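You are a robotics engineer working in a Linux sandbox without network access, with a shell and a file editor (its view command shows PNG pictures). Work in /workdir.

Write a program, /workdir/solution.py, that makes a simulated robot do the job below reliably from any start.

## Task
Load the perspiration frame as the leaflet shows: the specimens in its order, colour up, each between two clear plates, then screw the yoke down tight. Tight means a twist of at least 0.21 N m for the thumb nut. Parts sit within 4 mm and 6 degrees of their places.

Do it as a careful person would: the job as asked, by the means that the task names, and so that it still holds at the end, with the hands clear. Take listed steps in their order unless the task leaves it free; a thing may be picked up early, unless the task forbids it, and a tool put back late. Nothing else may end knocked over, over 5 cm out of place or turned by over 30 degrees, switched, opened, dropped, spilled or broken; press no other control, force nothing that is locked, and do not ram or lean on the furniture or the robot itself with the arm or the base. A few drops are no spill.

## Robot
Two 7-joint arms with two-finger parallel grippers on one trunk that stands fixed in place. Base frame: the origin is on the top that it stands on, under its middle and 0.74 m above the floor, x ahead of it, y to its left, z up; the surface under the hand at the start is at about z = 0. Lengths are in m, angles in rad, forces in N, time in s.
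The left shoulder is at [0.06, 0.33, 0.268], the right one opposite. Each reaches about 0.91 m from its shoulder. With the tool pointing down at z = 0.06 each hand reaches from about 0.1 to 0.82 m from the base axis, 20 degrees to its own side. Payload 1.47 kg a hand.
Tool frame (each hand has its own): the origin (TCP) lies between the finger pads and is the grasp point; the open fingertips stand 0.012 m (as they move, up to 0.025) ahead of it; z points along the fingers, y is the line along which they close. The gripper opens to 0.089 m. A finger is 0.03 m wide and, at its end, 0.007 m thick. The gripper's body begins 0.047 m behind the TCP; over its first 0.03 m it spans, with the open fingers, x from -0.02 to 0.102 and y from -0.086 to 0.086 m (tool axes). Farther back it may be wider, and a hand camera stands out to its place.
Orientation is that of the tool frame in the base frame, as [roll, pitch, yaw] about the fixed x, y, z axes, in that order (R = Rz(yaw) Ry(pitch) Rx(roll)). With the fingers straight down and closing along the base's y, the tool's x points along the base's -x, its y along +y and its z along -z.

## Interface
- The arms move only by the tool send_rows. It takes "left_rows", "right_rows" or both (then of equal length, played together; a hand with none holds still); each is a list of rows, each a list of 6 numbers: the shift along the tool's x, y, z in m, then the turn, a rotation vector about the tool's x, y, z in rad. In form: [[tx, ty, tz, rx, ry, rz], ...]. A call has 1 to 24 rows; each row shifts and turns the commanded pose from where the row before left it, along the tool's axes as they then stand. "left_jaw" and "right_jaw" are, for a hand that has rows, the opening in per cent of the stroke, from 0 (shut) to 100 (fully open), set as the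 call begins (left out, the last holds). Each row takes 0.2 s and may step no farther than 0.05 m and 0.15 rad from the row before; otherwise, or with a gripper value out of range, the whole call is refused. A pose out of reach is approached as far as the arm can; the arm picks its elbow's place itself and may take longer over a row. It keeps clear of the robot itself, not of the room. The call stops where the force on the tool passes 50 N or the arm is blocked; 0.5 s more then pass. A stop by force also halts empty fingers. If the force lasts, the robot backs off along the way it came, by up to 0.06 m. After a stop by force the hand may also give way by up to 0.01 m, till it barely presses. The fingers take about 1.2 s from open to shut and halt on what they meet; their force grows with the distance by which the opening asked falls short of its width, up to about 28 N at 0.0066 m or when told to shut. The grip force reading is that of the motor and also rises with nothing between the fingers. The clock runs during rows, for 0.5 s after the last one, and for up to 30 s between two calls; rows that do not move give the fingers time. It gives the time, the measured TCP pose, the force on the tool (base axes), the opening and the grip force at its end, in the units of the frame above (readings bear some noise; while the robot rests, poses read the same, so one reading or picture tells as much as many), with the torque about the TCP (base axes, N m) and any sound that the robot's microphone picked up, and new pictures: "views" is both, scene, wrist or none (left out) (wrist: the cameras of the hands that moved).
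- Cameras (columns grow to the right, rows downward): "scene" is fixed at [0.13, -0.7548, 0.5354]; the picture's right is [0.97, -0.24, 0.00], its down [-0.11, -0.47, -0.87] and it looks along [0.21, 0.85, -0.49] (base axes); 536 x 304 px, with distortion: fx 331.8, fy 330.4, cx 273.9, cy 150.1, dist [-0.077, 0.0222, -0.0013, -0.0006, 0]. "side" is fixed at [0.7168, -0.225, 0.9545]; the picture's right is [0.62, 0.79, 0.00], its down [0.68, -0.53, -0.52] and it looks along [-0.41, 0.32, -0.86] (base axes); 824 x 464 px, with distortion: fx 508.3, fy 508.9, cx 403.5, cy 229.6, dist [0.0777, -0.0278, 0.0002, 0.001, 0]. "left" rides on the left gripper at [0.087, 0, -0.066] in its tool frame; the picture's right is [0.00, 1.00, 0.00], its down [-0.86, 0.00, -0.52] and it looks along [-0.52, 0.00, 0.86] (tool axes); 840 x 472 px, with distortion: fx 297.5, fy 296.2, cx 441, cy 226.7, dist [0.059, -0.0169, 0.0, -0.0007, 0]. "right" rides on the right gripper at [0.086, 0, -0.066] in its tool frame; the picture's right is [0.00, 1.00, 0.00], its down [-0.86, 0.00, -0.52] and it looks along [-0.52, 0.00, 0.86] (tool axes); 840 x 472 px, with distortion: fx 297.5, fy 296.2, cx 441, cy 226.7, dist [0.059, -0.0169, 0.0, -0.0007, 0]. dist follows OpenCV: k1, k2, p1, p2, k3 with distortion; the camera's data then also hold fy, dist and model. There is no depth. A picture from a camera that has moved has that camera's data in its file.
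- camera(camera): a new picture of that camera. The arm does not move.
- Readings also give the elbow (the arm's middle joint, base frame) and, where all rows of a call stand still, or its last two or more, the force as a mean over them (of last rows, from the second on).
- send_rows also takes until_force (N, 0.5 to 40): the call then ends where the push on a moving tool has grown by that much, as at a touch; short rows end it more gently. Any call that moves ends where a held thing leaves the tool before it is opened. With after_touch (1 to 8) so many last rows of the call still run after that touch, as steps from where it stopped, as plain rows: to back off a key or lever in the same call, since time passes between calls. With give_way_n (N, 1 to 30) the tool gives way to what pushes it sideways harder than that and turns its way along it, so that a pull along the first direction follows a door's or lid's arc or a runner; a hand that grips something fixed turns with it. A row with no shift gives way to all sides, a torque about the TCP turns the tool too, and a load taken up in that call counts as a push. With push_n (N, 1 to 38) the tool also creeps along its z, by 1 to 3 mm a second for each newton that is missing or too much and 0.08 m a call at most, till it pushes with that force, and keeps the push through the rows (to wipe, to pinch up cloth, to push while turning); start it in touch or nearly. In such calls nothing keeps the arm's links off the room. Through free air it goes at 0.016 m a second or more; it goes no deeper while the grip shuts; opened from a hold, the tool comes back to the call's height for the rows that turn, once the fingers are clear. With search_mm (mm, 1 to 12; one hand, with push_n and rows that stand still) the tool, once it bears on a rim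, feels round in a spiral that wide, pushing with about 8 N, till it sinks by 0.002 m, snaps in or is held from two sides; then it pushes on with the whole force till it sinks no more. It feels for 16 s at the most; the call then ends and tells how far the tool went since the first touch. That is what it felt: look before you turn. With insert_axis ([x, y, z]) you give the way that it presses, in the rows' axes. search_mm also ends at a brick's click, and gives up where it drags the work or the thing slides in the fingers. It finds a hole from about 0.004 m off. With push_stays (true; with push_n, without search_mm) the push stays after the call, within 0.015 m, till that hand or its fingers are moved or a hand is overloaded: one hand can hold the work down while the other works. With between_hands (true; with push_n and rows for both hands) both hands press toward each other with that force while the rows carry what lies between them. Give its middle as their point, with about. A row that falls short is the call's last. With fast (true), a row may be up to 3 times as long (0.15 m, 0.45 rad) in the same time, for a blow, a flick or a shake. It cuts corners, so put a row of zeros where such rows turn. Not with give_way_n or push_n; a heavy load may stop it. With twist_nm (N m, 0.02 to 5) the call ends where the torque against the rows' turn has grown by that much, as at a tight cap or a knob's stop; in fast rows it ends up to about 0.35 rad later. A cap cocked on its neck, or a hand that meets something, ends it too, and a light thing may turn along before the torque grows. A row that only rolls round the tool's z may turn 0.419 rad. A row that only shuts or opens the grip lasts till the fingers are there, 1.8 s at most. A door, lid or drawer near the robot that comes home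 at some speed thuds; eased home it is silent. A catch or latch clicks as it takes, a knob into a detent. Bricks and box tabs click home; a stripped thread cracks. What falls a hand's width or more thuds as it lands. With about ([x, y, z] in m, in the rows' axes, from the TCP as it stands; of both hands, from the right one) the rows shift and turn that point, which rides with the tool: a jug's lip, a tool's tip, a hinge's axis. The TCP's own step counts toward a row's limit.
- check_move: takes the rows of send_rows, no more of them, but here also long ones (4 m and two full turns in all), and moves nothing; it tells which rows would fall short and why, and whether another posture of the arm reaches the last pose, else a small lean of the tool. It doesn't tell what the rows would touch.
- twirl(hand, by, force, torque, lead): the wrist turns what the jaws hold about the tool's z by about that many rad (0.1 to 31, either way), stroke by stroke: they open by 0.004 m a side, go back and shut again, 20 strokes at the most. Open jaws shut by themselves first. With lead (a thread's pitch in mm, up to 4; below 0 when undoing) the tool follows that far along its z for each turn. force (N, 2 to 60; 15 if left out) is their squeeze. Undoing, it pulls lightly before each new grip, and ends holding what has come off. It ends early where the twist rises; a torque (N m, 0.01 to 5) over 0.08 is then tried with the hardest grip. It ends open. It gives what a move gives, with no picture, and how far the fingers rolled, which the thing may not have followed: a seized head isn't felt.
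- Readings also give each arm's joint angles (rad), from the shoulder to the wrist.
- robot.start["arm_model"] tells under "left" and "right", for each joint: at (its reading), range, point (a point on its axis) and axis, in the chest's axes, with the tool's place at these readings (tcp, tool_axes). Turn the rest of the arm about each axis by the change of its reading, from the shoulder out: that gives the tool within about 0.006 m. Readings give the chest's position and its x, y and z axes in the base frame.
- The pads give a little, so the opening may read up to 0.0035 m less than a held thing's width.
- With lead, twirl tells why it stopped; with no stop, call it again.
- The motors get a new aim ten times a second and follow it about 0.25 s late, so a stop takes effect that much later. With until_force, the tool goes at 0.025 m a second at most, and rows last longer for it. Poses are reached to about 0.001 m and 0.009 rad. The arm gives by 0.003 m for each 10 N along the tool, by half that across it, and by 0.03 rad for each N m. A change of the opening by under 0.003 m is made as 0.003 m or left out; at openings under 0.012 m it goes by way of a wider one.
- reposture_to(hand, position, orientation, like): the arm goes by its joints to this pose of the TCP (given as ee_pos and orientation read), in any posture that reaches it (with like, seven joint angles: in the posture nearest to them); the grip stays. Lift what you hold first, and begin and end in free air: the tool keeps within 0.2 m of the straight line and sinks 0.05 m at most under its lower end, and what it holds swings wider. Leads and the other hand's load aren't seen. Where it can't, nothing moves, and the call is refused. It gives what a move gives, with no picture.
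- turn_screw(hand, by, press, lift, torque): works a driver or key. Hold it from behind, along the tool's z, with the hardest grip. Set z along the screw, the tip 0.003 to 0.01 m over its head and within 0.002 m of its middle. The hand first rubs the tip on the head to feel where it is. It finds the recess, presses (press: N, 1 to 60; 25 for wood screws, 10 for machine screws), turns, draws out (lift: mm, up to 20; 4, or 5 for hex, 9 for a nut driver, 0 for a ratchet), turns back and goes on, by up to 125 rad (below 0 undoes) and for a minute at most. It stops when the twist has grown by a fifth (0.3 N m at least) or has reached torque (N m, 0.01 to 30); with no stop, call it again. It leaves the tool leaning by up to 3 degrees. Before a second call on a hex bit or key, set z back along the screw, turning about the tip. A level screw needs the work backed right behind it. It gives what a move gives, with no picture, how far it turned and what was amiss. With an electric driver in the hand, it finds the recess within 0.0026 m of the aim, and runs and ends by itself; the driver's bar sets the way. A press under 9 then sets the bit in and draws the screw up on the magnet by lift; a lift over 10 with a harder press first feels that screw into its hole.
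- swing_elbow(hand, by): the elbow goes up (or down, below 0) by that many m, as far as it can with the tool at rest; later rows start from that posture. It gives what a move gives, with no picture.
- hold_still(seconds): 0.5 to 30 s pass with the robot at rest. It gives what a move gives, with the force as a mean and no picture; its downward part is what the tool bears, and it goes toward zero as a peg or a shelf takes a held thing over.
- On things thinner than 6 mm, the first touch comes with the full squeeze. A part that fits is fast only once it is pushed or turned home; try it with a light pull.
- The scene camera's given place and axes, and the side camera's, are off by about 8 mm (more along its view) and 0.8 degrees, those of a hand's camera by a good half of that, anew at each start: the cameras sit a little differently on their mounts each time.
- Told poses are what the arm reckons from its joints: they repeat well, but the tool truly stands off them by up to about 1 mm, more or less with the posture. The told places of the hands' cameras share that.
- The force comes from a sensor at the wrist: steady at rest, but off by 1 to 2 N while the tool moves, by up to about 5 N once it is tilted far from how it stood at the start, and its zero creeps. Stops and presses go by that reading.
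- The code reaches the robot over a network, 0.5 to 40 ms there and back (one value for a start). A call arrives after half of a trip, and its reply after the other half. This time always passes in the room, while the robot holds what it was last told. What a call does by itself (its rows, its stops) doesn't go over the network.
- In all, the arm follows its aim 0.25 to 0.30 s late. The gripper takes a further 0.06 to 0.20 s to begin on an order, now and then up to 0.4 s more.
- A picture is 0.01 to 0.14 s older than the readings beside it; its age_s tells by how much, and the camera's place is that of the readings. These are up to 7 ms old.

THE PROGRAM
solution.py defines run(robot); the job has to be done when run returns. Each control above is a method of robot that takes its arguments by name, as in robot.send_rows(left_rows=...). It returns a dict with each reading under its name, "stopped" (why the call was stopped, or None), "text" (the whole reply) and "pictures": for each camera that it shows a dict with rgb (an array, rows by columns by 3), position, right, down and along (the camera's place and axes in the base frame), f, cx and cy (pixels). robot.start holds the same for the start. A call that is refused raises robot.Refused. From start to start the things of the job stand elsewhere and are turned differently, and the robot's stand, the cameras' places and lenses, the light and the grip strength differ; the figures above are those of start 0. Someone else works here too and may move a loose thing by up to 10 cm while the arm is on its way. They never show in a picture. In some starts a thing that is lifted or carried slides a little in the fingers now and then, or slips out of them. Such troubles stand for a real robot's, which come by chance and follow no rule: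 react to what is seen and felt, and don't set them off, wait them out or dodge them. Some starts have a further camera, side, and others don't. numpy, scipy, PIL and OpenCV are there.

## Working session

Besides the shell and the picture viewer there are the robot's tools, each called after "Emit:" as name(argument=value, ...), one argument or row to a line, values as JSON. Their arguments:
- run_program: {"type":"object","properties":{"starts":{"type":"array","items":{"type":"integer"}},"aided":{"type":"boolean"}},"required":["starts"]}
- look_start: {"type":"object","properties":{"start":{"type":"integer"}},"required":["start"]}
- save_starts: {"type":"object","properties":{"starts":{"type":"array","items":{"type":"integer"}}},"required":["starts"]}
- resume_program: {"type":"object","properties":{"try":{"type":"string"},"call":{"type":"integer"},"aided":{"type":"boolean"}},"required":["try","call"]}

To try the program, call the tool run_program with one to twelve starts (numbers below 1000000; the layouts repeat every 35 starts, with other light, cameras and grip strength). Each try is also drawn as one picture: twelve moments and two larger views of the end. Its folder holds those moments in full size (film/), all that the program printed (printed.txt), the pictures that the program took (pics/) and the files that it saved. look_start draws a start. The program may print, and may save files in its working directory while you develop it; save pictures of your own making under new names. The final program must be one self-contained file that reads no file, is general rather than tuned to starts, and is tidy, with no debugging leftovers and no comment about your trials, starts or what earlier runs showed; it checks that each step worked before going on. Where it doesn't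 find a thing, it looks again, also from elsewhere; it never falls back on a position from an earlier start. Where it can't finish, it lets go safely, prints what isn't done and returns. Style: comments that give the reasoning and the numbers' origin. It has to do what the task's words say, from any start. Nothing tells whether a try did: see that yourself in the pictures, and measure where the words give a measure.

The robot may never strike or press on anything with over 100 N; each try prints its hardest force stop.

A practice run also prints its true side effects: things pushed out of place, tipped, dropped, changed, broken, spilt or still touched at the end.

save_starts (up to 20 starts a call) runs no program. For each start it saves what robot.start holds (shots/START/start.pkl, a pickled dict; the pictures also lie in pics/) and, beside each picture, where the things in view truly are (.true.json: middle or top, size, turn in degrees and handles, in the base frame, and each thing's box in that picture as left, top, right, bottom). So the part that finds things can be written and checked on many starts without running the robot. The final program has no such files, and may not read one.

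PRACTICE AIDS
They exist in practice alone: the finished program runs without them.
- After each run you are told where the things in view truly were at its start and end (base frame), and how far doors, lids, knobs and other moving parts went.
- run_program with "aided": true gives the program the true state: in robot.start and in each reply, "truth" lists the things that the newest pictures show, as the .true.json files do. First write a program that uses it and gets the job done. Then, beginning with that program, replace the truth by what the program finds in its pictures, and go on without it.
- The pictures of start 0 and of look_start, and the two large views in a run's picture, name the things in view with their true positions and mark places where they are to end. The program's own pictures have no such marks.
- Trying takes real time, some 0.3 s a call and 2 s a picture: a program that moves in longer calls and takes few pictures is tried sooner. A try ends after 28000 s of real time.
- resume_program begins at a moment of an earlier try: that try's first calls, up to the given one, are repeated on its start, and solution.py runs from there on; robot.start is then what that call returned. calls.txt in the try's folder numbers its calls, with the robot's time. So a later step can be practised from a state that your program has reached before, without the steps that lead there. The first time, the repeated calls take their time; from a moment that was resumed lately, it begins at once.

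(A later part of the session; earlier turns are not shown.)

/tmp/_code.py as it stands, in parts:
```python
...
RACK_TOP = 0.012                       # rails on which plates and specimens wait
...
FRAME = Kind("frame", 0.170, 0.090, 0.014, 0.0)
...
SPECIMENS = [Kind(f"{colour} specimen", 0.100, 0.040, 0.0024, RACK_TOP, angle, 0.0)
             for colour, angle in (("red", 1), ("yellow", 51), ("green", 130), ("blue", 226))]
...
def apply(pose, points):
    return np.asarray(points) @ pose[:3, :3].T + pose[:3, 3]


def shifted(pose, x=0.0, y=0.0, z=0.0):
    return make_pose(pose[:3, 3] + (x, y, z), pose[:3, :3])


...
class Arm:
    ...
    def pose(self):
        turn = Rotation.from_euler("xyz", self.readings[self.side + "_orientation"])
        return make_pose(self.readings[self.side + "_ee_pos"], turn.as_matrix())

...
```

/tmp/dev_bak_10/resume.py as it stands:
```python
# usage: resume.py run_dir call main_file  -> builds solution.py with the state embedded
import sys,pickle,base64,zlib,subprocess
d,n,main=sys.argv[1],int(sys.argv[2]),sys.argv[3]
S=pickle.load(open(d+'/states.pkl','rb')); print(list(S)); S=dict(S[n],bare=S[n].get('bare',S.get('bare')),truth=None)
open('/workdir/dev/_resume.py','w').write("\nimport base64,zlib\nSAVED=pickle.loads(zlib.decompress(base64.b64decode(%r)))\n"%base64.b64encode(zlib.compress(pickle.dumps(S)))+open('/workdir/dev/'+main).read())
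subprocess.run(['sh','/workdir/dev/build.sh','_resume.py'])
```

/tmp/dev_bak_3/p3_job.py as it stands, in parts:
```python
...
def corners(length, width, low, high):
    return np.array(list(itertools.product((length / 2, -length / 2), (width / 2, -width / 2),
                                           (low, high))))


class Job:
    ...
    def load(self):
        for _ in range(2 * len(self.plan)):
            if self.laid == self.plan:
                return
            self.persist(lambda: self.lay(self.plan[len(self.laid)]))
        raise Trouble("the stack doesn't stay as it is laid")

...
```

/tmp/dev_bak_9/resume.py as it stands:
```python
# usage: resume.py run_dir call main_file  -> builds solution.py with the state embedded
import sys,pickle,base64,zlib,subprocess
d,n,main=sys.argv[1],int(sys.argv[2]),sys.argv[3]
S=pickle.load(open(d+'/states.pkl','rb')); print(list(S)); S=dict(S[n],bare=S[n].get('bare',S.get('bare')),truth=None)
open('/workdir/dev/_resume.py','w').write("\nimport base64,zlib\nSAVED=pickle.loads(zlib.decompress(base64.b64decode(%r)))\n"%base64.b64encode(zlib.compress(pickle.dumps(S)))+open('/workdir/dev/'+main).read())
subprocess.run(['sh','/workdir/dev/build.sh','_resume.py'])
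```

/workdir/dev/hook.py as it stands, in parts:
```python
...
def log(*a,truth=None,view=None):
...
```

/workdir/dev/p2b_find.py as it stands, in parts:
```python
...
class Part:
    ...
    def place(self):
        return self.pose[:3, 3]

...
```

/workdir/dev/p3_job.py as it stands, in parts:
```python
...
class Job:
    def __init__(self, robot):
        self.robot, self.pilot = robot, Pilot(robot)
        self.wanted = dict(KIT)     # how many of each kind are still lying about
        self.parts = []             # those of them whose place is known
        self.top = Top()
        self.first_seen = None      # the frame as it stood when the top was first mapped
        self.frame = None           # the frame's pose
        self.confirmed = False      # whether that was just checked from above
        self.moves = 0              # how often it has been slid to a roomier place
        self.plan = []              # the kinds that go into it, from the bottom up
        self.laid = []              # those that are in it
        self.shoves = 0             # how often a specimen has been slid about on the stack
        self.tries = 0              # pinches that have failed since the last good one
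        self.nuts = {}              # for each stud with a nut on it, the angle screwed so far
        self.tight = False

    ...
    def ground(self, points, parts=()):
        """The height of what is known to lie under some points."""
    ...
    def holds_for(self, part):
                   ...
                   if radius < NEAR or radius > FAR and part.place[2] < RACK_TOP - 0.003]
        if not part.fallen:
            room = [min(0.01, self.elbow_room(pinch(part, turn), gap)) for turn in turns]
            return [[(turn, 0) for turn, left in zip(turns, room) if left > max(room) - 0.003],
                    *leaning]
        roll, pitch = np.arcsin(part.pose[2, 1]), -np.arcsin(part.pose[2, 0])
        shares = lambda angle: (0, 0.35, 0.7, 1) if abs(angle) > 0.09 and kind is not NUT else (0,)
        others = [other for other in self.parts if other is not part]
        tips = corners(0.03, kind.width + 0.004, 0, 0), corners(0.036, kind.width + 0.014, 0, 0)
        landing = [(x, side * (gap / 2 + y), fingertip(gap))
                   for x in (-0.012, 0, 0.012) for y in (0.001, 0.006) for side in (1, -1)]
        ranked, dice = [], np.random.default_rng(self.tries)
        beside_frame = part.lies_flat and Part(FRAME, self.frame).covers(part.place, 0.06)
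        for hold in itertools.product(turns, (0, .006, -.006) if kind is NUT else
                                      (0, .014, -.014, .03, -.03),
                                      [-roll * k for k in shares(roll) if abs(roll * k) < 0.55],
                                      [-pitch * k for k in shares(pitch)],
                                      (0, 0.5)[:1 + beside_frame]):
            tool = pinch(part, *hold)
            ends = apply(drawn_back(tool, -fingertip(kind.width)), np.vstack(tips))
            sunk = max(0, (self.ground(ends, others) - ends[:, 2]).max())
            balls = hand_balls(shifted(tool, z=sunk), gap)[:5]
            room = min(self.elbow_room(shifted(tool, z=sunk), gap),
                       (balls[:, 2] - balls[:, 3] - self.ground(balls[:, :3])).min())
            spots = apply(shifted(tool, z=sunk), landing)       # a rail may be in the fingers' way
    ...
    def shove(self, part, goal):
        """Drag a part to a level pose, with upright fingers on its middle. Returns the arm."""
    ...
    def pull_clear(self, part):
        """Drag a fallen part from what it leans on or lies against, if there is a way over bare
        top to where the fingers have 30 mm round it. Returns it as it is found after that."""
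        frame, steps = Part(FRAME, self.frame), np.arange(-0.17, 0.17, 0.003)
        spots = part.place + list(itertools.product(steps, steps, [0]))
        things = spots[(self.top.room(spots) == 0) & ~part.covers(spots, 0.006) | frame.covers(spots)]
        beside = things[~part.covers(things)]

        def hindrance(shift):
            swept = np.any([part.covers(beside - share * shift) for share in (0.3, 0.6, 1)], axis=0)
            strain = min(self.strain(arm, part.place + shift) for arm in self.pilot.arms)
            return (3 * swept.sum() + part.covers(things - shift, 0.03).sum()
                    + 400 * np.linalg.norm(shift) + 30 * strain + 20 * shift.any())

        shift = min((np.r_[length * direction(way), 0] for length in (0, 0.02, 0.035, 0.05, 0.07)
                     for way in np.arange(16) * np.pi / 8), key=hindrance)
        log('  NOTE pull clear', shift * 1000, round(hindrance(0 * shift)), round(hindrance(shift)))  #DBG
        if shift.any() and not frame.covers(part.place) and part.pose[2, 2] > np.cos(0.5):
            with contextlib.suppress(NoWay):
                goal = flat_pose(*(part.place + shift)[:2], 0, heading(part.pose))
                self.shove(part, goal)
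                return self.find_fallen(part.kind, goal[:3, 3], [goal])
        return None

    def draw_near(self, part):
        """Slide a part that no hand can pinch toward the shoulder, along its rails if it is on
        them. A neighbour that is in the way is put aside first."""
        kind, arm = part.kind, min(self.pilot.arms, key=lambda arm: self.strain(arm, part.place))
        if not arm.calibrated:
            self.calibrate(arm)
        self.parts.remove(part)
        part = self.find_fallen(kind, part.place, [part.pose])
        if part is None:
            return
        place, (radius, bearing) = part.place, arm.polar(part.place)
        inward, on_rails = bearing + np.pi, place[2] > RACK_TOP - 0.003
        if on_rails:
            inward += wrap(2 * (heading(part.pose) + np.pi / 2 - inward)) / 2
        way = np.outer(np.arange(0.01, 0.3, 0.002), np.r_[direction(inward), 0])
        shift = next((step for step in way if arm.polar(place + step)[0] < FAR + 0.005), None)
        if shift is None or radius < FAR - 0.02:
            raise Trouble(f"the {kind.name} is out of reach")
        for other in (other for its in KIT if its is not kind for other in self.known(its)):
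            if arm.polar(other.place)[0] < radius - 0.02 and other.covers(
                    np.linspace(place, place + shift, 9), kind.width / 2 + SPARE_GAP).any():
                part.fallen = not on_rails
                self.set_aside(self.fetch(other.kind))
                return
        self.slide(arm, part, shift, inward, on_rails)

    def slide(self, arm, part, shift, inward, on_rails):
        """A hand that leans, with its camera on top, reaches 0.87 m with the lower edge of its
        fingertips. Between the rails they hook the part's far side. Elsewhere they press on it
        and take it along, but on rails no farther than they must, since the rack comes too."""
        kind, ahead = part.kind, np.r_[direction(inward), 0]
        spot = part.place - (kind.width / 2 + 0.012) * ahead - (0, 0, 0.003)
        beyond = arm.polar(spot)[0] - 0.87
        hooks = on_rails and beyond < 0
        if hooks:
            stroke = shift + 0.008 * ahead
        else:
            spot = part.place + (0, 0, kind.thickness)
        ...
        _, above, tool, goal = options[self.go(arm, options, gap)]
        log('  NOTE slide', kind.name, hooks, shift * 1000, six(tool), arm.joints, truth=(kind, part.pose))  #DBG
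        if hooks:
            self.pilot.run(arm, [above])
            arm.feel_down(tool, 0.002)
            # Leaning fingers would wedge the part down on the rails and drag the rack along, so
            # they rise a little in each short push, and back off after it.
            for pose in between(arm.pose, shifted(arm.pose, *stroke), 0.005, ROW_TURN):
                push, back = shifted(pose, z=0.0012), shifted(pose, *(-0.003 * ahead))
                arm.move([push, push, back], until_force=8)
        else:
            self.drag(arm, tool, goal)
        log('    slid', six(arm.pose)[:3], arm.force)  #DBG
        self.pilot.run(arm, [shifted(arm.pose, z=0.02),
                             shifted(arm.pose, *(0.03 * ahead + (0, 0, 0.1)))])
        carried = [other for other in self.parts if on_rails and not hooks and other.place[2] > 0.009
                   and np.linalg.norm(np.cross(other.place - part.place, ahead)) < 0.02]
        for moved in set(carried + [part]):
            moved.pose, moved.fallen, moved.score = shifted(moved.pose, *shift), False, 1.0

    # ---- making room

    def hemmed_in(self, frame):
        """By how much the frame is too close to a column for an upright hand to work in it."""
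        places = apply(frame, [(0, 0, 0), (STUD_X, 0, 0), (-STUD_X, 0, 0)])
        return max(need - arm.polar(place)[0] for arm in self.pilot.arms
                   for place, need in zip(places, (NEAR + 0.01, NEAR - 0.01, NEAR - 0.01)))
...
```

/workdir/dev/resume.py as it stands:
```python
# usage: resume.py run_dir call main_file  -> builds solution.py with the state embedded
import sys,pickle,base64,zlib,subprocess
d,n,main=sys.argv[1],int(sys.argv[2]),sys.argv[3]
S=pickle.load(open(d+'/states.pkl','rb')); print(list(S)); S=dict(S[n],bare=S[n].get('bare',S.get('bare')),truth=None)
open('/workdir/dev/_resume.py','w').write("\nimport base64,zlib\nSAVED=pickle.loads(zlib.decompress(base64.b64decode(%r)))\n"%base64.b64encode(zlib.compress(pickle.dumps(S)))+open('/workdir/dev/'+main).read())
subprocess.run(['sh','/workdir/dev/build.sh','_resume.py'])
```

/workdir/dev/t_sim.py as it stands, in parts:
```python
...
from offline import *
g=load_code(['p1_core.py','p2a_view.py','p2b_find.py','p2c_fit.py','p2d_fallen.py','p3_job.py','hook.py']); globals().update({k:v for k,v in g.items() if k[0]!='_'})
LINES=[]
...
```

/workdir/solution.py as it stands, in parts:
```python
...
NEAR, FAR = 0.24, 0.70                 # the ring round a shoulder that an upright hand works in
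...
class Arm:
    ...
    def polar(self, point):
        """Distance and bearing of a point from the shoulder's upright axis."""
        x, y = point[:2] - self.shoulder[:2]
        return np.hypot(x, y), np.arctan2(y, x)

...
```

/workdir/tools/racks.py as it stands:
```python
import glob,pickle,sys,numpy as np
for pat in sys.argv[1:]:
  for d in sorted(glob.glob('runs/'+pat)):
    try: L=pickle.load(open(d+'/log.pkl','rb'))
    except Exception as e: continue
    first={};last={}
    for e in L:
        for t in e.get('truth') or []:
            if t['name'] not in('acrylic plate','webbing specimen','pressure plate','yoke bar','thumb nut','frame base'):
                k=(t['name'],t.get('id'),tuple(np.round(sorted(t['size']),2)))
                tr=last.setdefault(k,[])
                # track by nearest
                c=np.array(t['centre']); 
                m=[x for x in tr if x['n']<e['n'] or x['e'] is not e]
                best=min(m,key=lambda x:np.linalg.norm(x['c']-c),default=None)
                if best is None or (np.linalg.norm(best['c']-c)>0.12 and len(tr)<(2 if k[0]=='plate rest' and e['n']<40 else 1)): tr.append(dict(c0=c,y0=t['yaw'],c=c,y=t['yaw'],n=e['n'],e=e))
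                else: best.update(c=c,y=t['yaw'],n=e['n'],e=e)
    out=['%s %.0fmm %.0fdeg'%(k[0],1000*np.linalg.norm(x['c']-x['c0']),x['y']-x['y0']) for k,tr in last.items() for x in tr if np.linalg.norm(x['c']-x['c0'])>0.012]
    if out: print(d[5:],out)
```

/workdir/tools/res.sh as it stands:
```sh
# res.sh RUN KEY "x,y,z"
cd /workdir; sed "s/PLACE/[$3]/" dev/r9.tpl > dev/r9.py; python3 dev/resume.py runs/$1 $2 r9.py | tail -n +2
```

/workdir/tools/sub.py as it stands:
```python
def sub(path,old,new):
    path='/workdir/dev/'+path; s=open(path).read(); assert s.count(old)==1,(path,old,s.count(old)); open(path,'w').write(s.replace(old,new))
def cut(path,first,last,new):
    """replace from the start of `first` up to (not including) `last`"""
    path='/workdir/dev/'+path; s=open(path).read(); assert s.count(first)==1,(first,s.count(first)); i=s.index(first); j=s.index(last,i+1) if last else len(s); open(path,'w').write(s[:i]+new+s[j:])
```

View /workdir/view/a.png

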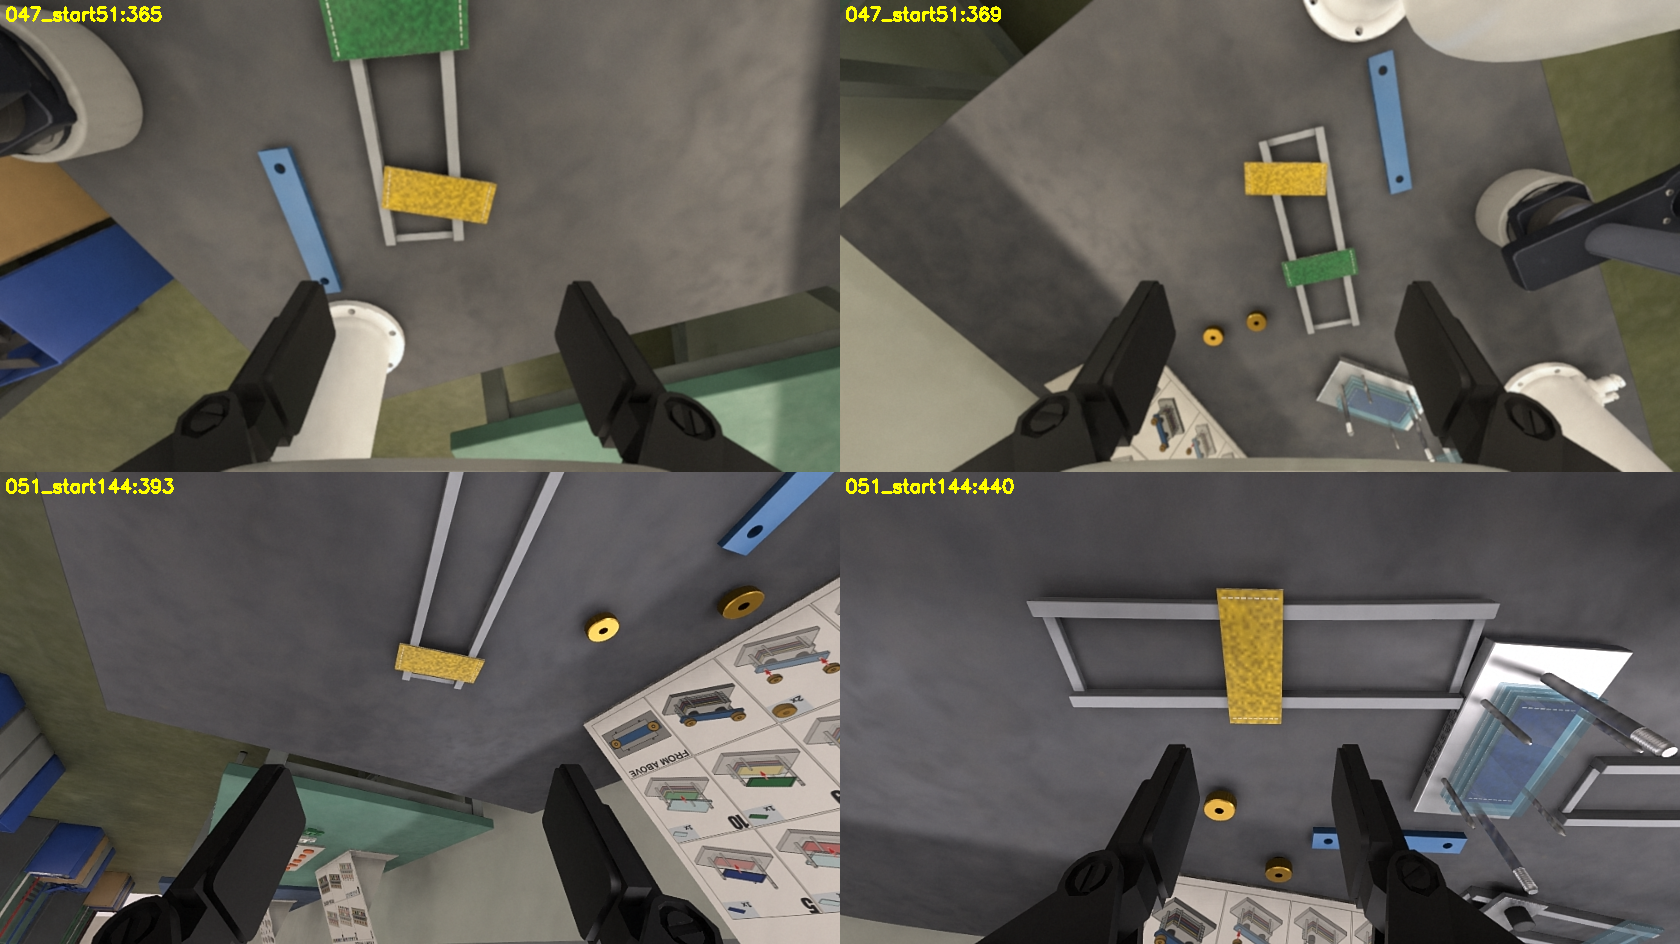

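```bash
cd /workdir; sed -n 20,75p dev/p2b_find.py; cat dev/r_two.py; python3 -c "
import pickle
for r in ('052_start153','047_start51','051_start144'): print(r,list(pickle.load(open('runs/%s/states.pkl'%r,'rb')).keys())[:22])"
```

```text
# Finding the parts
# ----------------------------------------------------------------------------------------------
@dataclass(eq=False)
class Part:
    kind: Kind
    pose: np.ndarray
    score: float = 0.0
    fallen: bool = False        # then it may lie at any height, and tilted
    overturned: bool = False    # a specimen with its colour down, or a nut on its head

    @property
    def look(self):
        return (UPTURNED_NUT if self.kind is NUT else BACK) if self.overturned else self.kind

    @property
    def place(self):
        return self.pose[:3, 3]

    @property
    def lies_flat(self):
        return self.place[2] < 0.003 and self.pose[2, 2] > np.cos(0.06)

    @property
    def box(self):
        top = BOSS_TOP if self.kind is PRESSURE_PLATE else self.kind.thickness
        return apply(self.pose, corners(self.kind.length + 0.004, self.kind.width + 0.004,
                                        0, top + 0.002))

    def covers(self, points, margin=0.0):
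        within = np.abs(apply(inverse(self.pose), points))[..., :2]
        return (within < np.array([self.kind.length, self.kind.width]) / 2 + margin).all(-1)


CELL = 0.0025      # of a plan view: about two pixels, seen from the height of the survey


def outline_scores(field, free, sizes):
    """For each size of rectangle and each cell of a plan view: how much of the outline shows
    as an edge that rises inward, at the best of the turns tried, and that turn."""
    side = len(field)
    middle = ((side - 1) / 2, (side - 1) / 2)
    field = cv2.GaussianBlur(field, (0, 0), 0.7)
    free = cv2.erode(free.astype(np.float32), np.ones((3, 3)))
    best = {size: (np.zeros_like(field), np.zeros_like(field)) for size in sizes}
    for degrees in np.arange(0, 90, 3.75):
        spin = cv2.getRotationMatrix2D(middle, degrees, 1)
        turned, counts = (cv2.warpAffine(a, spin, (side, side)) for a in (field, free))
        slopes = [cv2.Sobel(turned, -1, 1 - axis, axis, scale=0.25) * (counts > 0.99)
                  for axis in (0, 1)]
        # The top's mottling has slopes of up to 0.03; a plate's edge on a sheen has 0.12.
        edges = {(axis, sign): cv2.dilate(
            np.clip((sign * slopes[axis] - 0.7 * np.abs(slopes[1 - axis]) - 0.03) / 0.08, 0, 1),
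            np.ones((1, 3) if axis == 0 else (3, 1))) for axis in (0, 1) for sign in (1, -1)}
        for size, upright in itertools.product(sizes, (0, 1)):
            cells = np.divide(size[::-1] if upright else size, CELL)
            sides = []

def run(robot):
    spy, job = restore(robot, SAVED)
    def work():
        n = len(job.laid) + 1
        trouble = None
        for _ in range(6):
            try:
                if trouble: job.recover(trouble)
                job.step(); trouble = None
            except (Trouble, robot.Refused) as e:
                trouble = e; log('  NOTE', e)
            if len(job.laid) >= n: break
    drive(spy, job, work)
052_start153 [19, 25, 80, 93, 105, 126, 182, 207, 241, 267, 290, 319, 348, 385, 410, 435, 464, 522, 567, 606, 666, 696]
047_start51 [19, 24, 83, 118, 131, 142, 164, 180, 197, 247, 280, 324, 335, 347, 357, 369, 399, 416, 433, 451, 473, 496]
051_start144 [18, 28, 84, 111, 140, 203, 213, 224, 269, 300, 344, 356, 393, 468, 511, 544, 588, 608, 647, 680, 700, 735]
```

```bash
cd /workdir; cat > /tmp/e2.py <<'EOF'
from sub import *
sub('p2b_find.py','''    @property
    def box(self):''','''    @property
    def on_rails(self):
        return abs(self.place[2] - RACK_TOP) < 0.005 and self.pose[2, 2] > np.cos(0.12)

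    @property
    def box(self):''')
sub('p3_job.py','''        tips = corners(0.03, kind.width + 0.004, 0, 0)''','''        rolls = np.array([-roll * k for k in shares(roll) if abs(roll * k) < 0.55])
        if kind in SPECIMENS and part.on_rails:
            # A finger that lands on a neighbour holds the hand up, so the other has to dip.
            beside = apply(part.pose, corners(0.03, gap + 0.014, 0, 0)).reshape(2, 2, 2, 3)
            rolls += 0.12 * np.sign(np.subtract(*self.ground(beside, others).max((0, 2))))
        tips = corners(0.03, kind.width + 0.004, 0, 0)''')
sub('p3_job.py','''                                      (0, .014, -.014, .03, -.03),
                                      [-roll * k for k in shares(roll) if abs(roll * k) < 0.55],
''','''                                      (0, .014, -.014, .03, -.03), rolls,
''')
sub('p3_job.py','''        top to where the fingers have 30 mm round it. Returns it as it is found after that."""
        frame, steps = Part(FRAME, self.frame), np.arange(-0.17, 0.17, 0.003)
''','''        top to where the fingers have 30 mm round it. Returns it as it is found after that.
        Webbing isn't dragged on rails: it clings to them, and would take the rack along."""
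        frame, steps = Part(FRAME, self.frame), np.arange(-0.17, 0.17, 0.003)
        if part.kind in SPECIMENS and part.on_rails:
            return None
''')
sub('p3_job.py','push, back = shifted(pose, z=0.0012)','push, back = shifted(pose, z=0.0025)')
EOF
PYTHONPATH=tools python3 /tmp/e2.py; sh tools/res.sh 052_start153 93 0.29,-0.18,0; grep -E "^93 " runs/052_start153/trace.txt | cut -c1-100
```

```text
93 send l 24 {} t146.7 [ 292.9 -170.5  140.8] [ 0.3  0.  -0.4] gap 32.0 [ 0.33  0.56  0.95  1.81 -0.
```

Emit:
resume_program(
  try="052_start153",
  call=93,
  aided=true,
)

```text
start 153: the program ran to its end; ended at 266 s after 62 calls; force stops 0; side effects: none; picture: runs/053_start153/film.png
truly, at the start (base frame, m): frame base middle [0.252, 0.138, 0.045], turned -168.0 degrees; acrylic plate middle [0.231, 0.292, 0.015], turned -8.0 degrees; webbing specimen middle [0.285, -0.211, 0.013], turned 0.0 degrees; acrylic plate middle [0.243, 0.381, 0.015], turned -8.0 degrees; webbing specimen middle [0.285, -0.065, 0.013], turned 0.0 degrees; acrylic plate middle [0.255, 0.471, 0.015], turned -8.0 degrees; webbing specimen middle [0.285, -0.284, 0.013], turned 0.0 degrees; acrylic plate middle [0.442, 0.322, 0.015], turned -4.0 degrees; webbing specimen middle [0.285, -0.138, 0.013], turned 0.0 degrees; acrylic plate middle [0.448, 0.412, 0.015], turned -4.0 degrees; pressure plate middle [0.437, 0.233, 0.023], turned -4.0 degrees; yoke bar middle [0.367, -0.206, 0.004], turned -91.0 degrees; thumb nut middle [0.539, -0.244, 0.008], turned -123.0 degrees; thumb nut middle [0.106, -0.211, 0.008], turned -71.0 degrees; plate rest middle [0.442, 0.322, 0.006], turned -94.0 degrees; plate rest middle [0.243, 0.381, 0.006], turned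 -98.0 degrees
truly, at the end (base frame, m): frame base middle [0.252, 0.138, 0.045], turned -168.0 degrees; acrylic plate middle [0.231, 0.292, 0.015], turned -8.0 degrees; webbing specimen middle [0.441, -0.031, 0.001], turned 12.0 degrees; acrylic plate middle [0.243, 0.381, 0.015], turned -8.0 degrees; webbing specimen middle [0.287, -0.072, 0.013], turned 0.0 degrees; acrylic plate middle [0.255, 0.471, 0.015], turned -8.0 degrees; webbing specimen middle [0.287, -0.291, 0.013], turned 0.0 degrees; acrylic plate middle [0.442, 0.322, 0.015], turned -4.0 degrees; webbing specimen middle [0.286, -0.144, 0.013], turned 0.0 degrees; acrylic plate middle [0.252, 0.137, 0.017], turned 12.0 degrees; pressure plate middle [0.437, 0.233, 0.023], turned -4.0 degrees; yoke bar middle [0.367, -0.206, 0.004], turned -91.0 degrees; thumb nut middle [0.539, -0.244, 0.008], turned -123.0 degrees
TROUBLE the red specimen has slipped out of the fingers
real 64
```

```bash
cd /workdir; d=$(ls -d runs/* | tail -1); grep -v "check:\|cand\|IK\|calib\|repost\|frame [01]" $d/log.txt | cut -c1-170 | head -40
```

```text
[10]   RECOVER red specimen 2.94 [ -29.2 -316.1   14.2] [-1. -3.] | true [-0.3 -0.8] foot -2.0 yaw -0.3 tilt 3
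[10] LAY red specimen
[10]   holds [(np.float64(1.83), [0.0, 0.014, -0.12, -0.0, 0.0]), (np.float64(1.83), [3.142, -0.014, -0.12, -0.0, 0.0]), (np.float64(1.4), [0.0, 0.0, -0.12, -0.0, 0.0])]
[19]   low False [-0.2  0.   2.4  0.1  0.1 -0. ]
[26]   NOTE set aside [440.3 -29.2   6.4] 0.0245
[38]   RECOVER red specimen 2.94 [ 149.3 -202.4    0.4] [-0. -0.] | true [-0.3 -0.5] foot -0.2 yaw -0.1 tilt 0
[38]   holds [(np.float64(2.3), [0.0, 0.0, 0.0, -0.0, 0.0]), (np.float64(2.3), [3.142, 0.0, 0.0, -0.0, 0.0]), (np.float64(2.13), [0.0, 0.014, 0.0, -0.0, 0.0])]
[41]   size red specimen [1.] [ 0.   0.  -0.3 -0.1  0.1 -0. ] | true [-0.3 -0.5] foot 0.2 yaw -0.0 tilt 0
[44]   size red specimen [1.] [-0.   0.   0.1  0.  -0.1  0. ] | true [-0.3 -0.5] foot -0.1 yaw -0.1 tilt 0
[49]   low True [ 0.   0.5  0.8  0.  -0.2 -0.4]
  [51] send_rows stopped: stopped in row 4 (left hand): the held thing left the tool
[57]   NOTE set aside [429.4  76.9   1.4] 0.025
```

```bash
cd /workdir; python3 dev/resume.py runs/047_start51 369 r_two.py | tail -1; cp solution.py /tmp/s51.py; python3 dev/resume.py runs/051_start144 356 r_two.py | tail -1; cp solution.py /tmp/s144.py; cp /tmp/s51.py solution.py
```

```text
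[19, 24, 83, 118, 131, 142, 164, 180, 197, 247, 280, 324, 335, 347, 357, 369, 399, 416, 433, 451, 473, 496, 514, 532, 566, 584, 603, 635, 664, 676, 703, 753, 770, 809, 842, 855, 867, 899, 944, 981, 1044, 1056, 1067, 1092, 1113, 1221]
[18, 28, 84, 111, 140, 203, 213, 224, 269, 300, 344, 356, 393, 468, 511, 544, 588, 608, 647, 680, 700, 735, 760, 890]
```

Emit:
resume_program(
  try="047_start51",
  call=369,
  aided=true,
)

```text
start 51: the program ran to its end; ended at 884 s after 192 calls; force stops 0; side effects: none; picture: runs/054_start51/film.png
truly, at the start (base frame, m): frame base middle [0.294, 0.195, 0.045], turned -54.0 degrees; acrylic plate middle [0.209, 0.404, 0.015], turned -3.0 degrees; webbing specimen middle [0.232, -0.131, 0.013], turned -18.0 degrees; acrylic plate middle [0.213, 0.494, 0.015], turned -3.0 degrees; webbing specimen middle [0.277, 0.008, 0.013], turned -18.0 degrees; acrylic plate middle [0.218, 0.583, 0.015], turned -3.0 degrees; webbing specimen middle [0.21, -0.201, 0.013], turned -18.0 degrees; acrylic plate middle [0.454, 0.474, 0.015], turned -13.0 degrees; webbing specimen middle [0.255, -0.062, 0.013], turned -18.0 degrees; acrylic plate middle [0.474, 0.562, 0.015], turned -13.0 degrees; pressure plate middle [0.434, 0.386, 0.023], turned -13.0 degrees; yoke bar middle [0.096, -0.175, 0.004], turned -105.0 degrees; thumb nut middle [0.45, -0.04, 0.008], turned 113.0 degrees; thumb nut middle [0.38, -0.028, 0.008], turned -173.0 degrees; plate rest middle [0.454, 0.474, 0.006], turned -103.0 degrees; plate rest middle [0.213, 0.494, 0.006], turned -93.0 degrees
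truly, at the end (base frame, m): frame base middle [0.294, 0.195, 0.045], turned -54.0 degrees; acrylic plate middle [0.209, 0.404, 0.015], turned -3.0 degrees; webbing specimen middle [0.294, 0.195, 0.02], turned 127.0 degrees; acrylic plate middle [0.213, 0.494, 0.015], turned -3.0 degrees; webbing specimen middle [0.296, 0.196, 0.027], turned -52.0 degrees; acrylic plate middle [0.293, 0.194, 0.031], turned -53.0 degrees; webbing specimen middle [0.292, 0.194, 0.035], turned 126.0 degrees; acrylic plate middle [0.294, 0.196, 0.024], turned -54.0 degrees; webbing specimen middle [0.253, -0.066, 0.013], turned -18.0 degrees; acrylic plate middle [0.294, 0.194, 0.017], turned -53.0 degrees; pressure plate middle [0.434, 0.386, 0.023], turned -13.0 degrees; yoke bar middle [0.096, -0.175, 0.004], turned -105.0 degrees; thumb nut middle [0.45, -0.04, 0.008], turned 113.0 degrees; thumb nut middle [0.38, -0.028, 0.008], turned -173.0 degrees; plate rest middle [0.213, 0.494, 0.006], turned -93.0 degrees; plate rest middle [0.454, 0.474, 0.006], turned -103.0 degrees
the yellow specimen has slipped out of the fingers; looking again
the yellow specimen has slipped out of the fingers; looking again
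the yellow specimen has slipped out of the fingers; looking again
the yellow specimen has slipped out of the fingers; looking again
DONE
real 179
```

```bash
cd /workdir; d=$(ls -d runs/* | tail -1); grep -v "check:\|cand\|IK\|calib\|repost\|frame [01]" $d/log.txt | sed 's/np.float64//g' | cut -c1-150 | head -40; python3 tools/racks.py $(basename $d); cp /tmp/s144.py solution.py
```

```text
[0] LAY yellow specimen
[0]   NOTE hunt yellow specimen [0.3 0.  0. ]
[3]   NOTE hunt yellow specimen [0.3 0.3 0. ]
[6]   NOTE hunt yellow specimen [ 0.3 -0.3  0. ]
[12]   size yellow specimen [1.] [-0.6  0.4  0.8  0.1 -0.3 -1.5] | true [ 1.1 -0.2] foot -0.8 yaw -0.5 tilt 0
[15]   size yellow specimen [1.] [-0.  -0.1  0.1  0.2 -0.1  0. ] | true [ 1.1 -0. ] foot -0.1 yaw -0.5 tilt 0
[17]   low False [-0.7 -0.1  0.1  0.2 -0.  -0.2]
  [21] send_rows stopped: stopped in row 4 (left hand): the held thing left the tool
[21]   NOTE the yellow specimen has slipped out of the fingers
[21]   DROPPED yellow specimen [ 244.9 -151.7  140.5   25.9  178.    -0.2]
[32]   RECOVER yellow specimen 2.93 [-262.1  260.2   13.2] [-0.  0.] | true [-1.2  0.3] foot -0.8 yaw 0.1 tilt 0
[32] LAY yellow specimen
[32]   holds [((2.3), [0.0, 0.0, 0.0, -0.0, 0.0]), ((2.3), [3.142, 0.0, 0.0, -0.0, 0.0]), ((2.13), [0.0, 0.014, 0.0, -0.0, 0.0])]
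[41]   low True [-0.5 -0.3 -0.1 -0.1  0.3 -0.1]
  [45] send_rows stopped: stopped in row 14 (left hand): the held thing left the tool
[45]   NOTE the yellow specimen has slipped out of the fingers
[45]   DROPPED yellow specimen [293.8 193.6 139.  160.8 -80.6   0.4]
[57]   RECOVER yellow specimen 2.56 [-43.3  12.4  46.4] [ -0. -39.] | true [1.  0.6] foot -11.8 yaw 0.1 tilt 39
[57] LAY yellow specimen
[57]   holds [((-0.06), [0.0, 0.014, 0.0, -0.0, 0.0]), ((-0.06), [3.142, -0.014, 0.0, -0.0, 0.0]), ((-0.12), [0.0, 0.03, 0.0, -0.0, 0.0])]
[65]   low True [  0.5  -0.1 -10.5  -0.3   0.1  -0.2]
[66]   pick failed 0.032
[80]   RECOVER yellow specimen 2.42 [-44.4  13.   47. ] [  1. -38.] | true [0.3 0.5] foot -13.1 yaw 0.6 tilt 38
[80]   NOTE pull clear [ -0. -70.   0.] 1244 635
[85]   NOTE pluck [-30.  -22.9  20.4  -0.  170.3  58.2] [ 1.6 -0.5 -2.9] 0.0083 [-1.9 -1.5  5.2]
[92]   NOTE set aside [428.8  73.5  24.4] 0.0526
[104]   RECOVER yellow specimen 2.94 [-148.8  -21.4    1.4] [-0.  0.] | true [-0.1 -0.2] foot -0.6 yaw -0.2 tilt 0
[104]   holds [((2.3), [0.0, 0.0, -0.0, -0.0, 0.0]), ((2.3), [3.142, 0.0, -0.0, -0.0, 0.0]), ((2.13), [0.0, 0.014, -0.0, -0.0, 0.0])]
[107]   size yellow specimen [1.] [ 0.  -0.  -0.2 -0.   0.2  0. ] | true [-0.1 -0.2] foot -0.4 yaw -0.2 tilt 0
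[110]   size yellow specimen [1.] [ 0.7  0.4 -0.  -0.1 -0.1 -0. ] | true [-0.8 -0.6] foot 0.0 yaw -0.2 tilt 0
[115]   low True [-0.3 -0.7  0.5 -0.1  0.1 -0.1]
  [117] send_rows stopped: stopped in row 8 (left hand): the held thing left the tool
[117]   NOTE the yellow specimen has slipped out of the fingers
[117]   DROPPED yellow specimen [399.6  86.6  57.6  16.9 179.1  -0.1]
[128]   RECOVER yellow specimen 2.95 [-148.2  -20.     0.2] [-0.  0.] | true [ 0.6 -0.2] foot -1.0 yaw 0.3 tilt 0
[128] LAY yellow specimen
[128]   holds [((2.37), [3.142, 0.0, -0.0, -0.0, 0.0]), ((2.35), [0.0, 0.0, -0.0, -0.0, 0.0]), ((2.26), [0.0, 0.014, -0.0, -0.0, 0.0])]
[131]   size yellow specimen [1.] [ 0.2 -0.2 -0.3 -0.1  0.2 -0. ] | true [ 0.4 -0. ] foot -0.6 yaw 0.3 tilt 0
[134]   size yellow specimen [1.] [ 0.4  0.2 -0.1 -0.1  0.   0.1] | true [-0.  -0.2] foot 0.1 yaw 0.3 tilt 0
[139]   low True [ 0.1 -0.3  0.7 -0.3 -0.3  0.3]
```

Emit:
resume_program(
  try="051_start144",
  call=356,
  aided=true,
)

```text
start 144: the program ran to its end; ended at 982 s after 161 calls; force stops 0; side effects: none; picture: runs/055_start144/film.png
truly, at the start (base frame, m): frame base middle [0.525, -0.111, 0.045], turned 104.0 degrees; acrylic plate middle [0.372, -0.099, 0.015], turned 109.0 degrees; webbing specimen middle [0.818, -0.094, 0.013], turned 108.0 degrees; acrylic plate middle [0.287, -0.128, 0.015], turned 109.0 degrees; webbing specimen middle [0.679, -0.138, 0.013], turned 108.0 degrees; acrylic plate middle [0.201, -0.157, 0.015], turned 109.0 degrees; webbing specimen middle [0.887, -0.071, 0.013], turned 108.0 degrees; acrylic plate middle [0.263, 0.129, 0.015], turned 90.0 degrees; webbing specimen middle [0.748, -0.116, 0.013], turned 108.0 degrees; acrylic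 plate middle [0.173, 0.13, 0.015], turned 90.0 degrees; pressure plate middle [0.353, 0.129, 0.023], turned 90.0 degrees; yoke bar middle [0.542, 0.041, 0.004], turned -163.0 degrees; thumb nut middle [0.723, 0.037, 0.008], turned -1.0 degrees; thumb nut middle [0.637, 0.123, 0.008], turned 28.0 degrees; plate rest middle [0.263, 0.129, 0.006], turned 0.0 degrees; plate rest middle [0.287, -0.128, 0.006], turned 19.0 degrees
truly, at the end (base frame, m): frame base middle [0.525, -0.111, 0.045], turned 104.0 degrees; acrylic plate middle [0.525, -0.111, 0.031], turned 104.0 degrees; webbing specimen middle [0.524, -0.109, 0.02], turned 103.0 degrees; acrylic plate middle [0.525, -0.11, 0.017], turned 103.0 degrees; webbing specimen middle [0.525, -0.112, 0.027], turned 104.0 degrees; acrylic plate middle [0.201, -0.157, 0.015], turned 109.0 degrees; webbing specimen middle [0.525, -0.11, 0.035], turned 103.0 degrees; acrylic plate middle [0.525, -0.111, 0.024], turned 104.0 degrees; webbing specimen middle [0.709, -0.293, 0.001], turned 107.0 degrees; acrylic plate middle [0.173, 0.13, 0.015], turned 90.0 degrees; pressure plate middle [0.353, 0.129, 0.023], turned 90.0 degrees; yoke bar middle [0.542, 0.041, 0.004], turned -163.0 degrees; thumb nut middle [0.723, 0.037, 0.008], turned -1.0 degrees; thumb nut middle [0.637, 0.123, 0.008], turned 28.0 degrees; leaflet middle [0.64, 0.272, 0.133], turned 2.0 degrees
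DONE
real 220
```

```bash
cd /workdir; d=$(ls -d runs/* | tail -1); grep -E "slid|dragged|laid|NOTE" $d/log.txt | cut -c1-130 | head -20; python3 - <<EOF
import pickle
L=pickle.load(open('$d/log.pkl','rb'))
last=None
for e in L:
    for t in e.get('truth') or []:
        if t['name']=='plate rest' and t['size'][0]>0.285 and t['centre']!=last: last=t['centre']; print(e['n'],t['centre'],t['yaw'])
EOF
```

```text
[0]   NOTE hunt yellow specimen [0.3 0.  0. ]
[5]   NOTE hunt yellow specimen [ 0.3 -0.3  0. ]
[8]   NOTE hunt yellow specimen [ 0.3 -0.6  0. ]
[11]   NOTE hunt yellow specimen [0.55 0.   0.  ]
[16]   NOTE hunt yellow specimen [ 0.55 -0.3   0.  ]
[21]   NOTE hunt yellow specimen [ 0.55 -0.6   0.  ]
[24]   NOTE hunt yellow specimen [0.75 0.   0.  ]
[52]   NOTE slide yellow specimen False [-25.47  -8.24   0.  ] [ 872.7  -74.5   43.5 -155.7  -24.6  -70.5] [ 0.29  0.94  0.02  1.2
[56]     dragged [ 0.2 -0.1  1.2 -0.1  0.6 -0. ] [1.4 0.1 3.6]
[56]     slid [846.7 -82.8  42.9] [1.4 0.1 3.6]
[88]   NOTE slide yellow specimen True [-125.66  -40.41    0.  ] [ 879.5  -71.6   38.8 -155.7  -24.4  -70.5] [ 0.29  0.98  0.02  1
[119]     slid [ 749.3 -114.1   39.1] [ 0.3 -0.4  0.1]
[156]   laid | true [0.1 0.2] foot -0.1 yaw -0.1 tilt 0
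0 [0.777, -0.106, 0.006] 18.0
69 [0.757, -0.113, 0.006] 18.0
129 [0.726, -0.122, 0.006] 18.0
```

```bash
cd /workdir; cat > /tmp/e3.py <<'EOF'
from sub import *
sub('p3_job.py','push, back = shifted(pose, z=0.0025)','push, back = shifted(pose, z=0.0012)')
sub('p3_job.py','''        self.tries = 0              # pinches''','''        self.drawn_in = 0.0         # how far a rack has been dragged along with a part on it
        self.tries = 0              # pinches''')
sub('p3_job.py','''        shift = next((step for step in way if arm.polar(place + step)[0] < FAR + 0.005), None)
''','''        goal = FAR + 0.005 - self.drawn_in * on_rails
        shift = next((step for step in way if arm.polar(place + step)[0] < goal), None)
''')
sub('p3_job.py','''        and take it along, but on rails no farther than they must, since the rack comes too."""''',
'''        and take it along, but on rails no farther than they must, since the rack comes too. For
        that the part is then hooked so much farther in, and the rack is dragged back with it."""''')
sub('p3_job.py','''            moved.pose, moved.fallen, moved.score = shifted(moved.pose, *shift), False, 1.0
''','''            moved.pose, moved.fallen, moved.score = shifted(moved.pose, *shift), False, 1.0
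        if on_rails and not hooks:
            self.drawn_in += np.linalg.norm(shift)
        elif hooks and self.drawn_in:
            back, self.drawn_in = shifted(part.pose, *(-self.drawn_in * ahead)), 0.0
            self.shove(part, back)
            self.parts.append(Part(kind, back, 1.0))
''')
EOF
PYTHONPATH=tools python3 /tmp/e3.py; python3 dev/resume.py runs/051_start144 300 r_two.py | tail -1; sed -i 's/n = len(job.laid) + 1/n = len(job.laid) + 2/' solution.py
```

```text
[18, 28, 84, 111, 140, 203, 213, 224, 269, 300, 344, 356, 393, 468, 511, 544, 588, 608, 647, 680, 700, 735, 760, 890]
```

Emit:
resume_program(
  try="051_start144",
  call=300,
  aided=true,
)

```text
start 144: the program ran to its end; ended at 887 s after 177 calls; force stops 0; side effects: none; picture: runs/056_start144/film.png
truly, at the start (base frame, m): frame base middle [0.525, -0.111, 0.045], turned 104.0 degrees; acrylic plate middle [0.372, -0.099, 0.015], turned 109.0 degrees; webbing specimen middle [0.818, -0.094, 0.013], turned 108.0 degrees; acrylic plate middle [0.287, -0.128, 0.015], turned 109.0 degrees; webbing specimen middle [0.679, -0.138, 0.013], turned 108.0 degrees; acrylic plate middle [0.201, -0.157, 0.015], turned 109.0 degrees; webbing specimen middle [0.887, -0.071, 0.013], turned 108.0 degrees; acrylic plate middle [0.263, 0.129, 0.015], turned 90.0 degrees; webbing specimen middle [0.748, -0.116, 0.013], turned 108.0 degrees; acrylic plate middle [0.173, 0.13, 0.015], turned 90.0 degrees; pressure plate middle [0.353, 0.129, 0.023], turned 90.0 degrees; yoke bar middle [0.542, 0.041, 0.004], turned -163.0 degrees; thumb nut middle [0.723, 0.037, 0.008], turned -1.0 degrees; thumb nut middle [0.637, 0.123, 0.008], turned 28.0 degrees; plate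 rest middle [0.263, 0.129, 0.006], turned 0.0 degrees; plate rest middle [0.287, -0.128, 0.006], turned 19.0 degrees
truly, at the end (base frame, m): frame base middle [0.525, -0.111, 0.045], turned 104.0 degrees; acrylic plate middle [0.525, -0.111, 0.031], turned 104.0 degrees; webbing specimen middle [0.524, -0.109, 0.02], turned 103.0 degrees; acrylic plate middle [0.525, -0.11, 0.017], turned 103.0 degrees; webbing specimen middle [0.525, -0.112, 0.027], turned 104.0 degrees; acrylic plate middle [0.201, -0.157, 0.015], turned 109.0 degrees; webbing specimen middle [0.525, -0.11, 0.035], turned 103.0 degrees; acrylic plate middle [0.525, -0.111, 0.024], turned 104.0 degrees; webbing specimen middle [0.709, -0.293, 0.001], turned 107.0 degrees; acrylic plate middle [0.173, 0.13, 0.015], turned 90.0 degrees; pressure plate middle [0.353, 0.129, 0.023], turned 90.0 degrees; yoke bar middle [0.542, 0.041, 0.004], turned -163.0 degrees; thumb nut middle [0.723, 0.037, 0.008], turned -1.0 degrees; thumb nut middle [0.637, 0.123, 0.008], turned 28.0 degrees; leaflet middle [0.64, 0.272, 0.133], turned 2.0 degrees
DONE
real 209
```

```bash
cd /workdir; d=$(ls -d runs/* | tail -1); grep -E "slid|dragged|laid|NOTE|size yel" $d/log.txt | cut -c1-130 | head -20; python3 - <<EOF
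import pickle
L=pickle.load(open('$d/log.pkl','rb'))
last=None
for e in L:
    for t in e.get('truth') or []:
        if t['name']=='plate rest' and t['size'][0]>0.285 and t['centre']!=last: last=t['centre']; print(e['n'],t['centre'],t['yaw'])
EOF
```

```text
[41]   laid | true [-1.6  0. ] foot 0.8 yaw 0.4 tilt 0
[62]   NOTE slide yellow specimen False [-26.17  -8.5    0.  ] [ 873.4  -74.5   42.8 -155.6  -24.6  -70.4] [ 0.28  0.95  0.04  1.2
[66]     dragged [0.9 0.6 0.9 0.2 0.5 0. ] [ 1.2 -0.1  3.8]
[66]     slid [847.2 -83.6  42.9] [ 1.2 -0.1  3.8]
[98]   NOTE slide yellow specimen True [-152.13  -49.57    0.  ] [ 879.7  -72.8   37.6 -155.6  -24.7  -70.4] [ 0.29  0.98  0.02  1
[134]     slid [ 723.2 -123.3   38. ] [ 0.6 -0.7  1.1]
[135]   NOTE shove yellow specimen [ -0.  -27.5  -0.5   0.    0.    0. ] 4
[141]     dragged [-0.5  0.5  0.2  0.1  0.  -0.1] [-1.7 -0.8  5.1]
[145]   size yellow specimen [1.] [ 0.4 -1.4 -0.6  0.4  0.  -0.4] | true [-0.5  1.2] foot -0.3 yaw 0.3 tilt 0
[148]   size yellow specimen [1.] [-0.6 -0.1  0.8 -0.  -0.4  0.1] | true [0.1 1.2] foot -0.8 yaw 0.2 tilt 0
[171]   laid | true [-0.2  0.1] foot -0.1 yaw -0.2 tilt 0
0 [0.777, -0.106, 0.006] 18.0
79 [0.755, -0.115, 0.006] 18.0
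145 [0.751, -0.115, 0.006] 18.0
```

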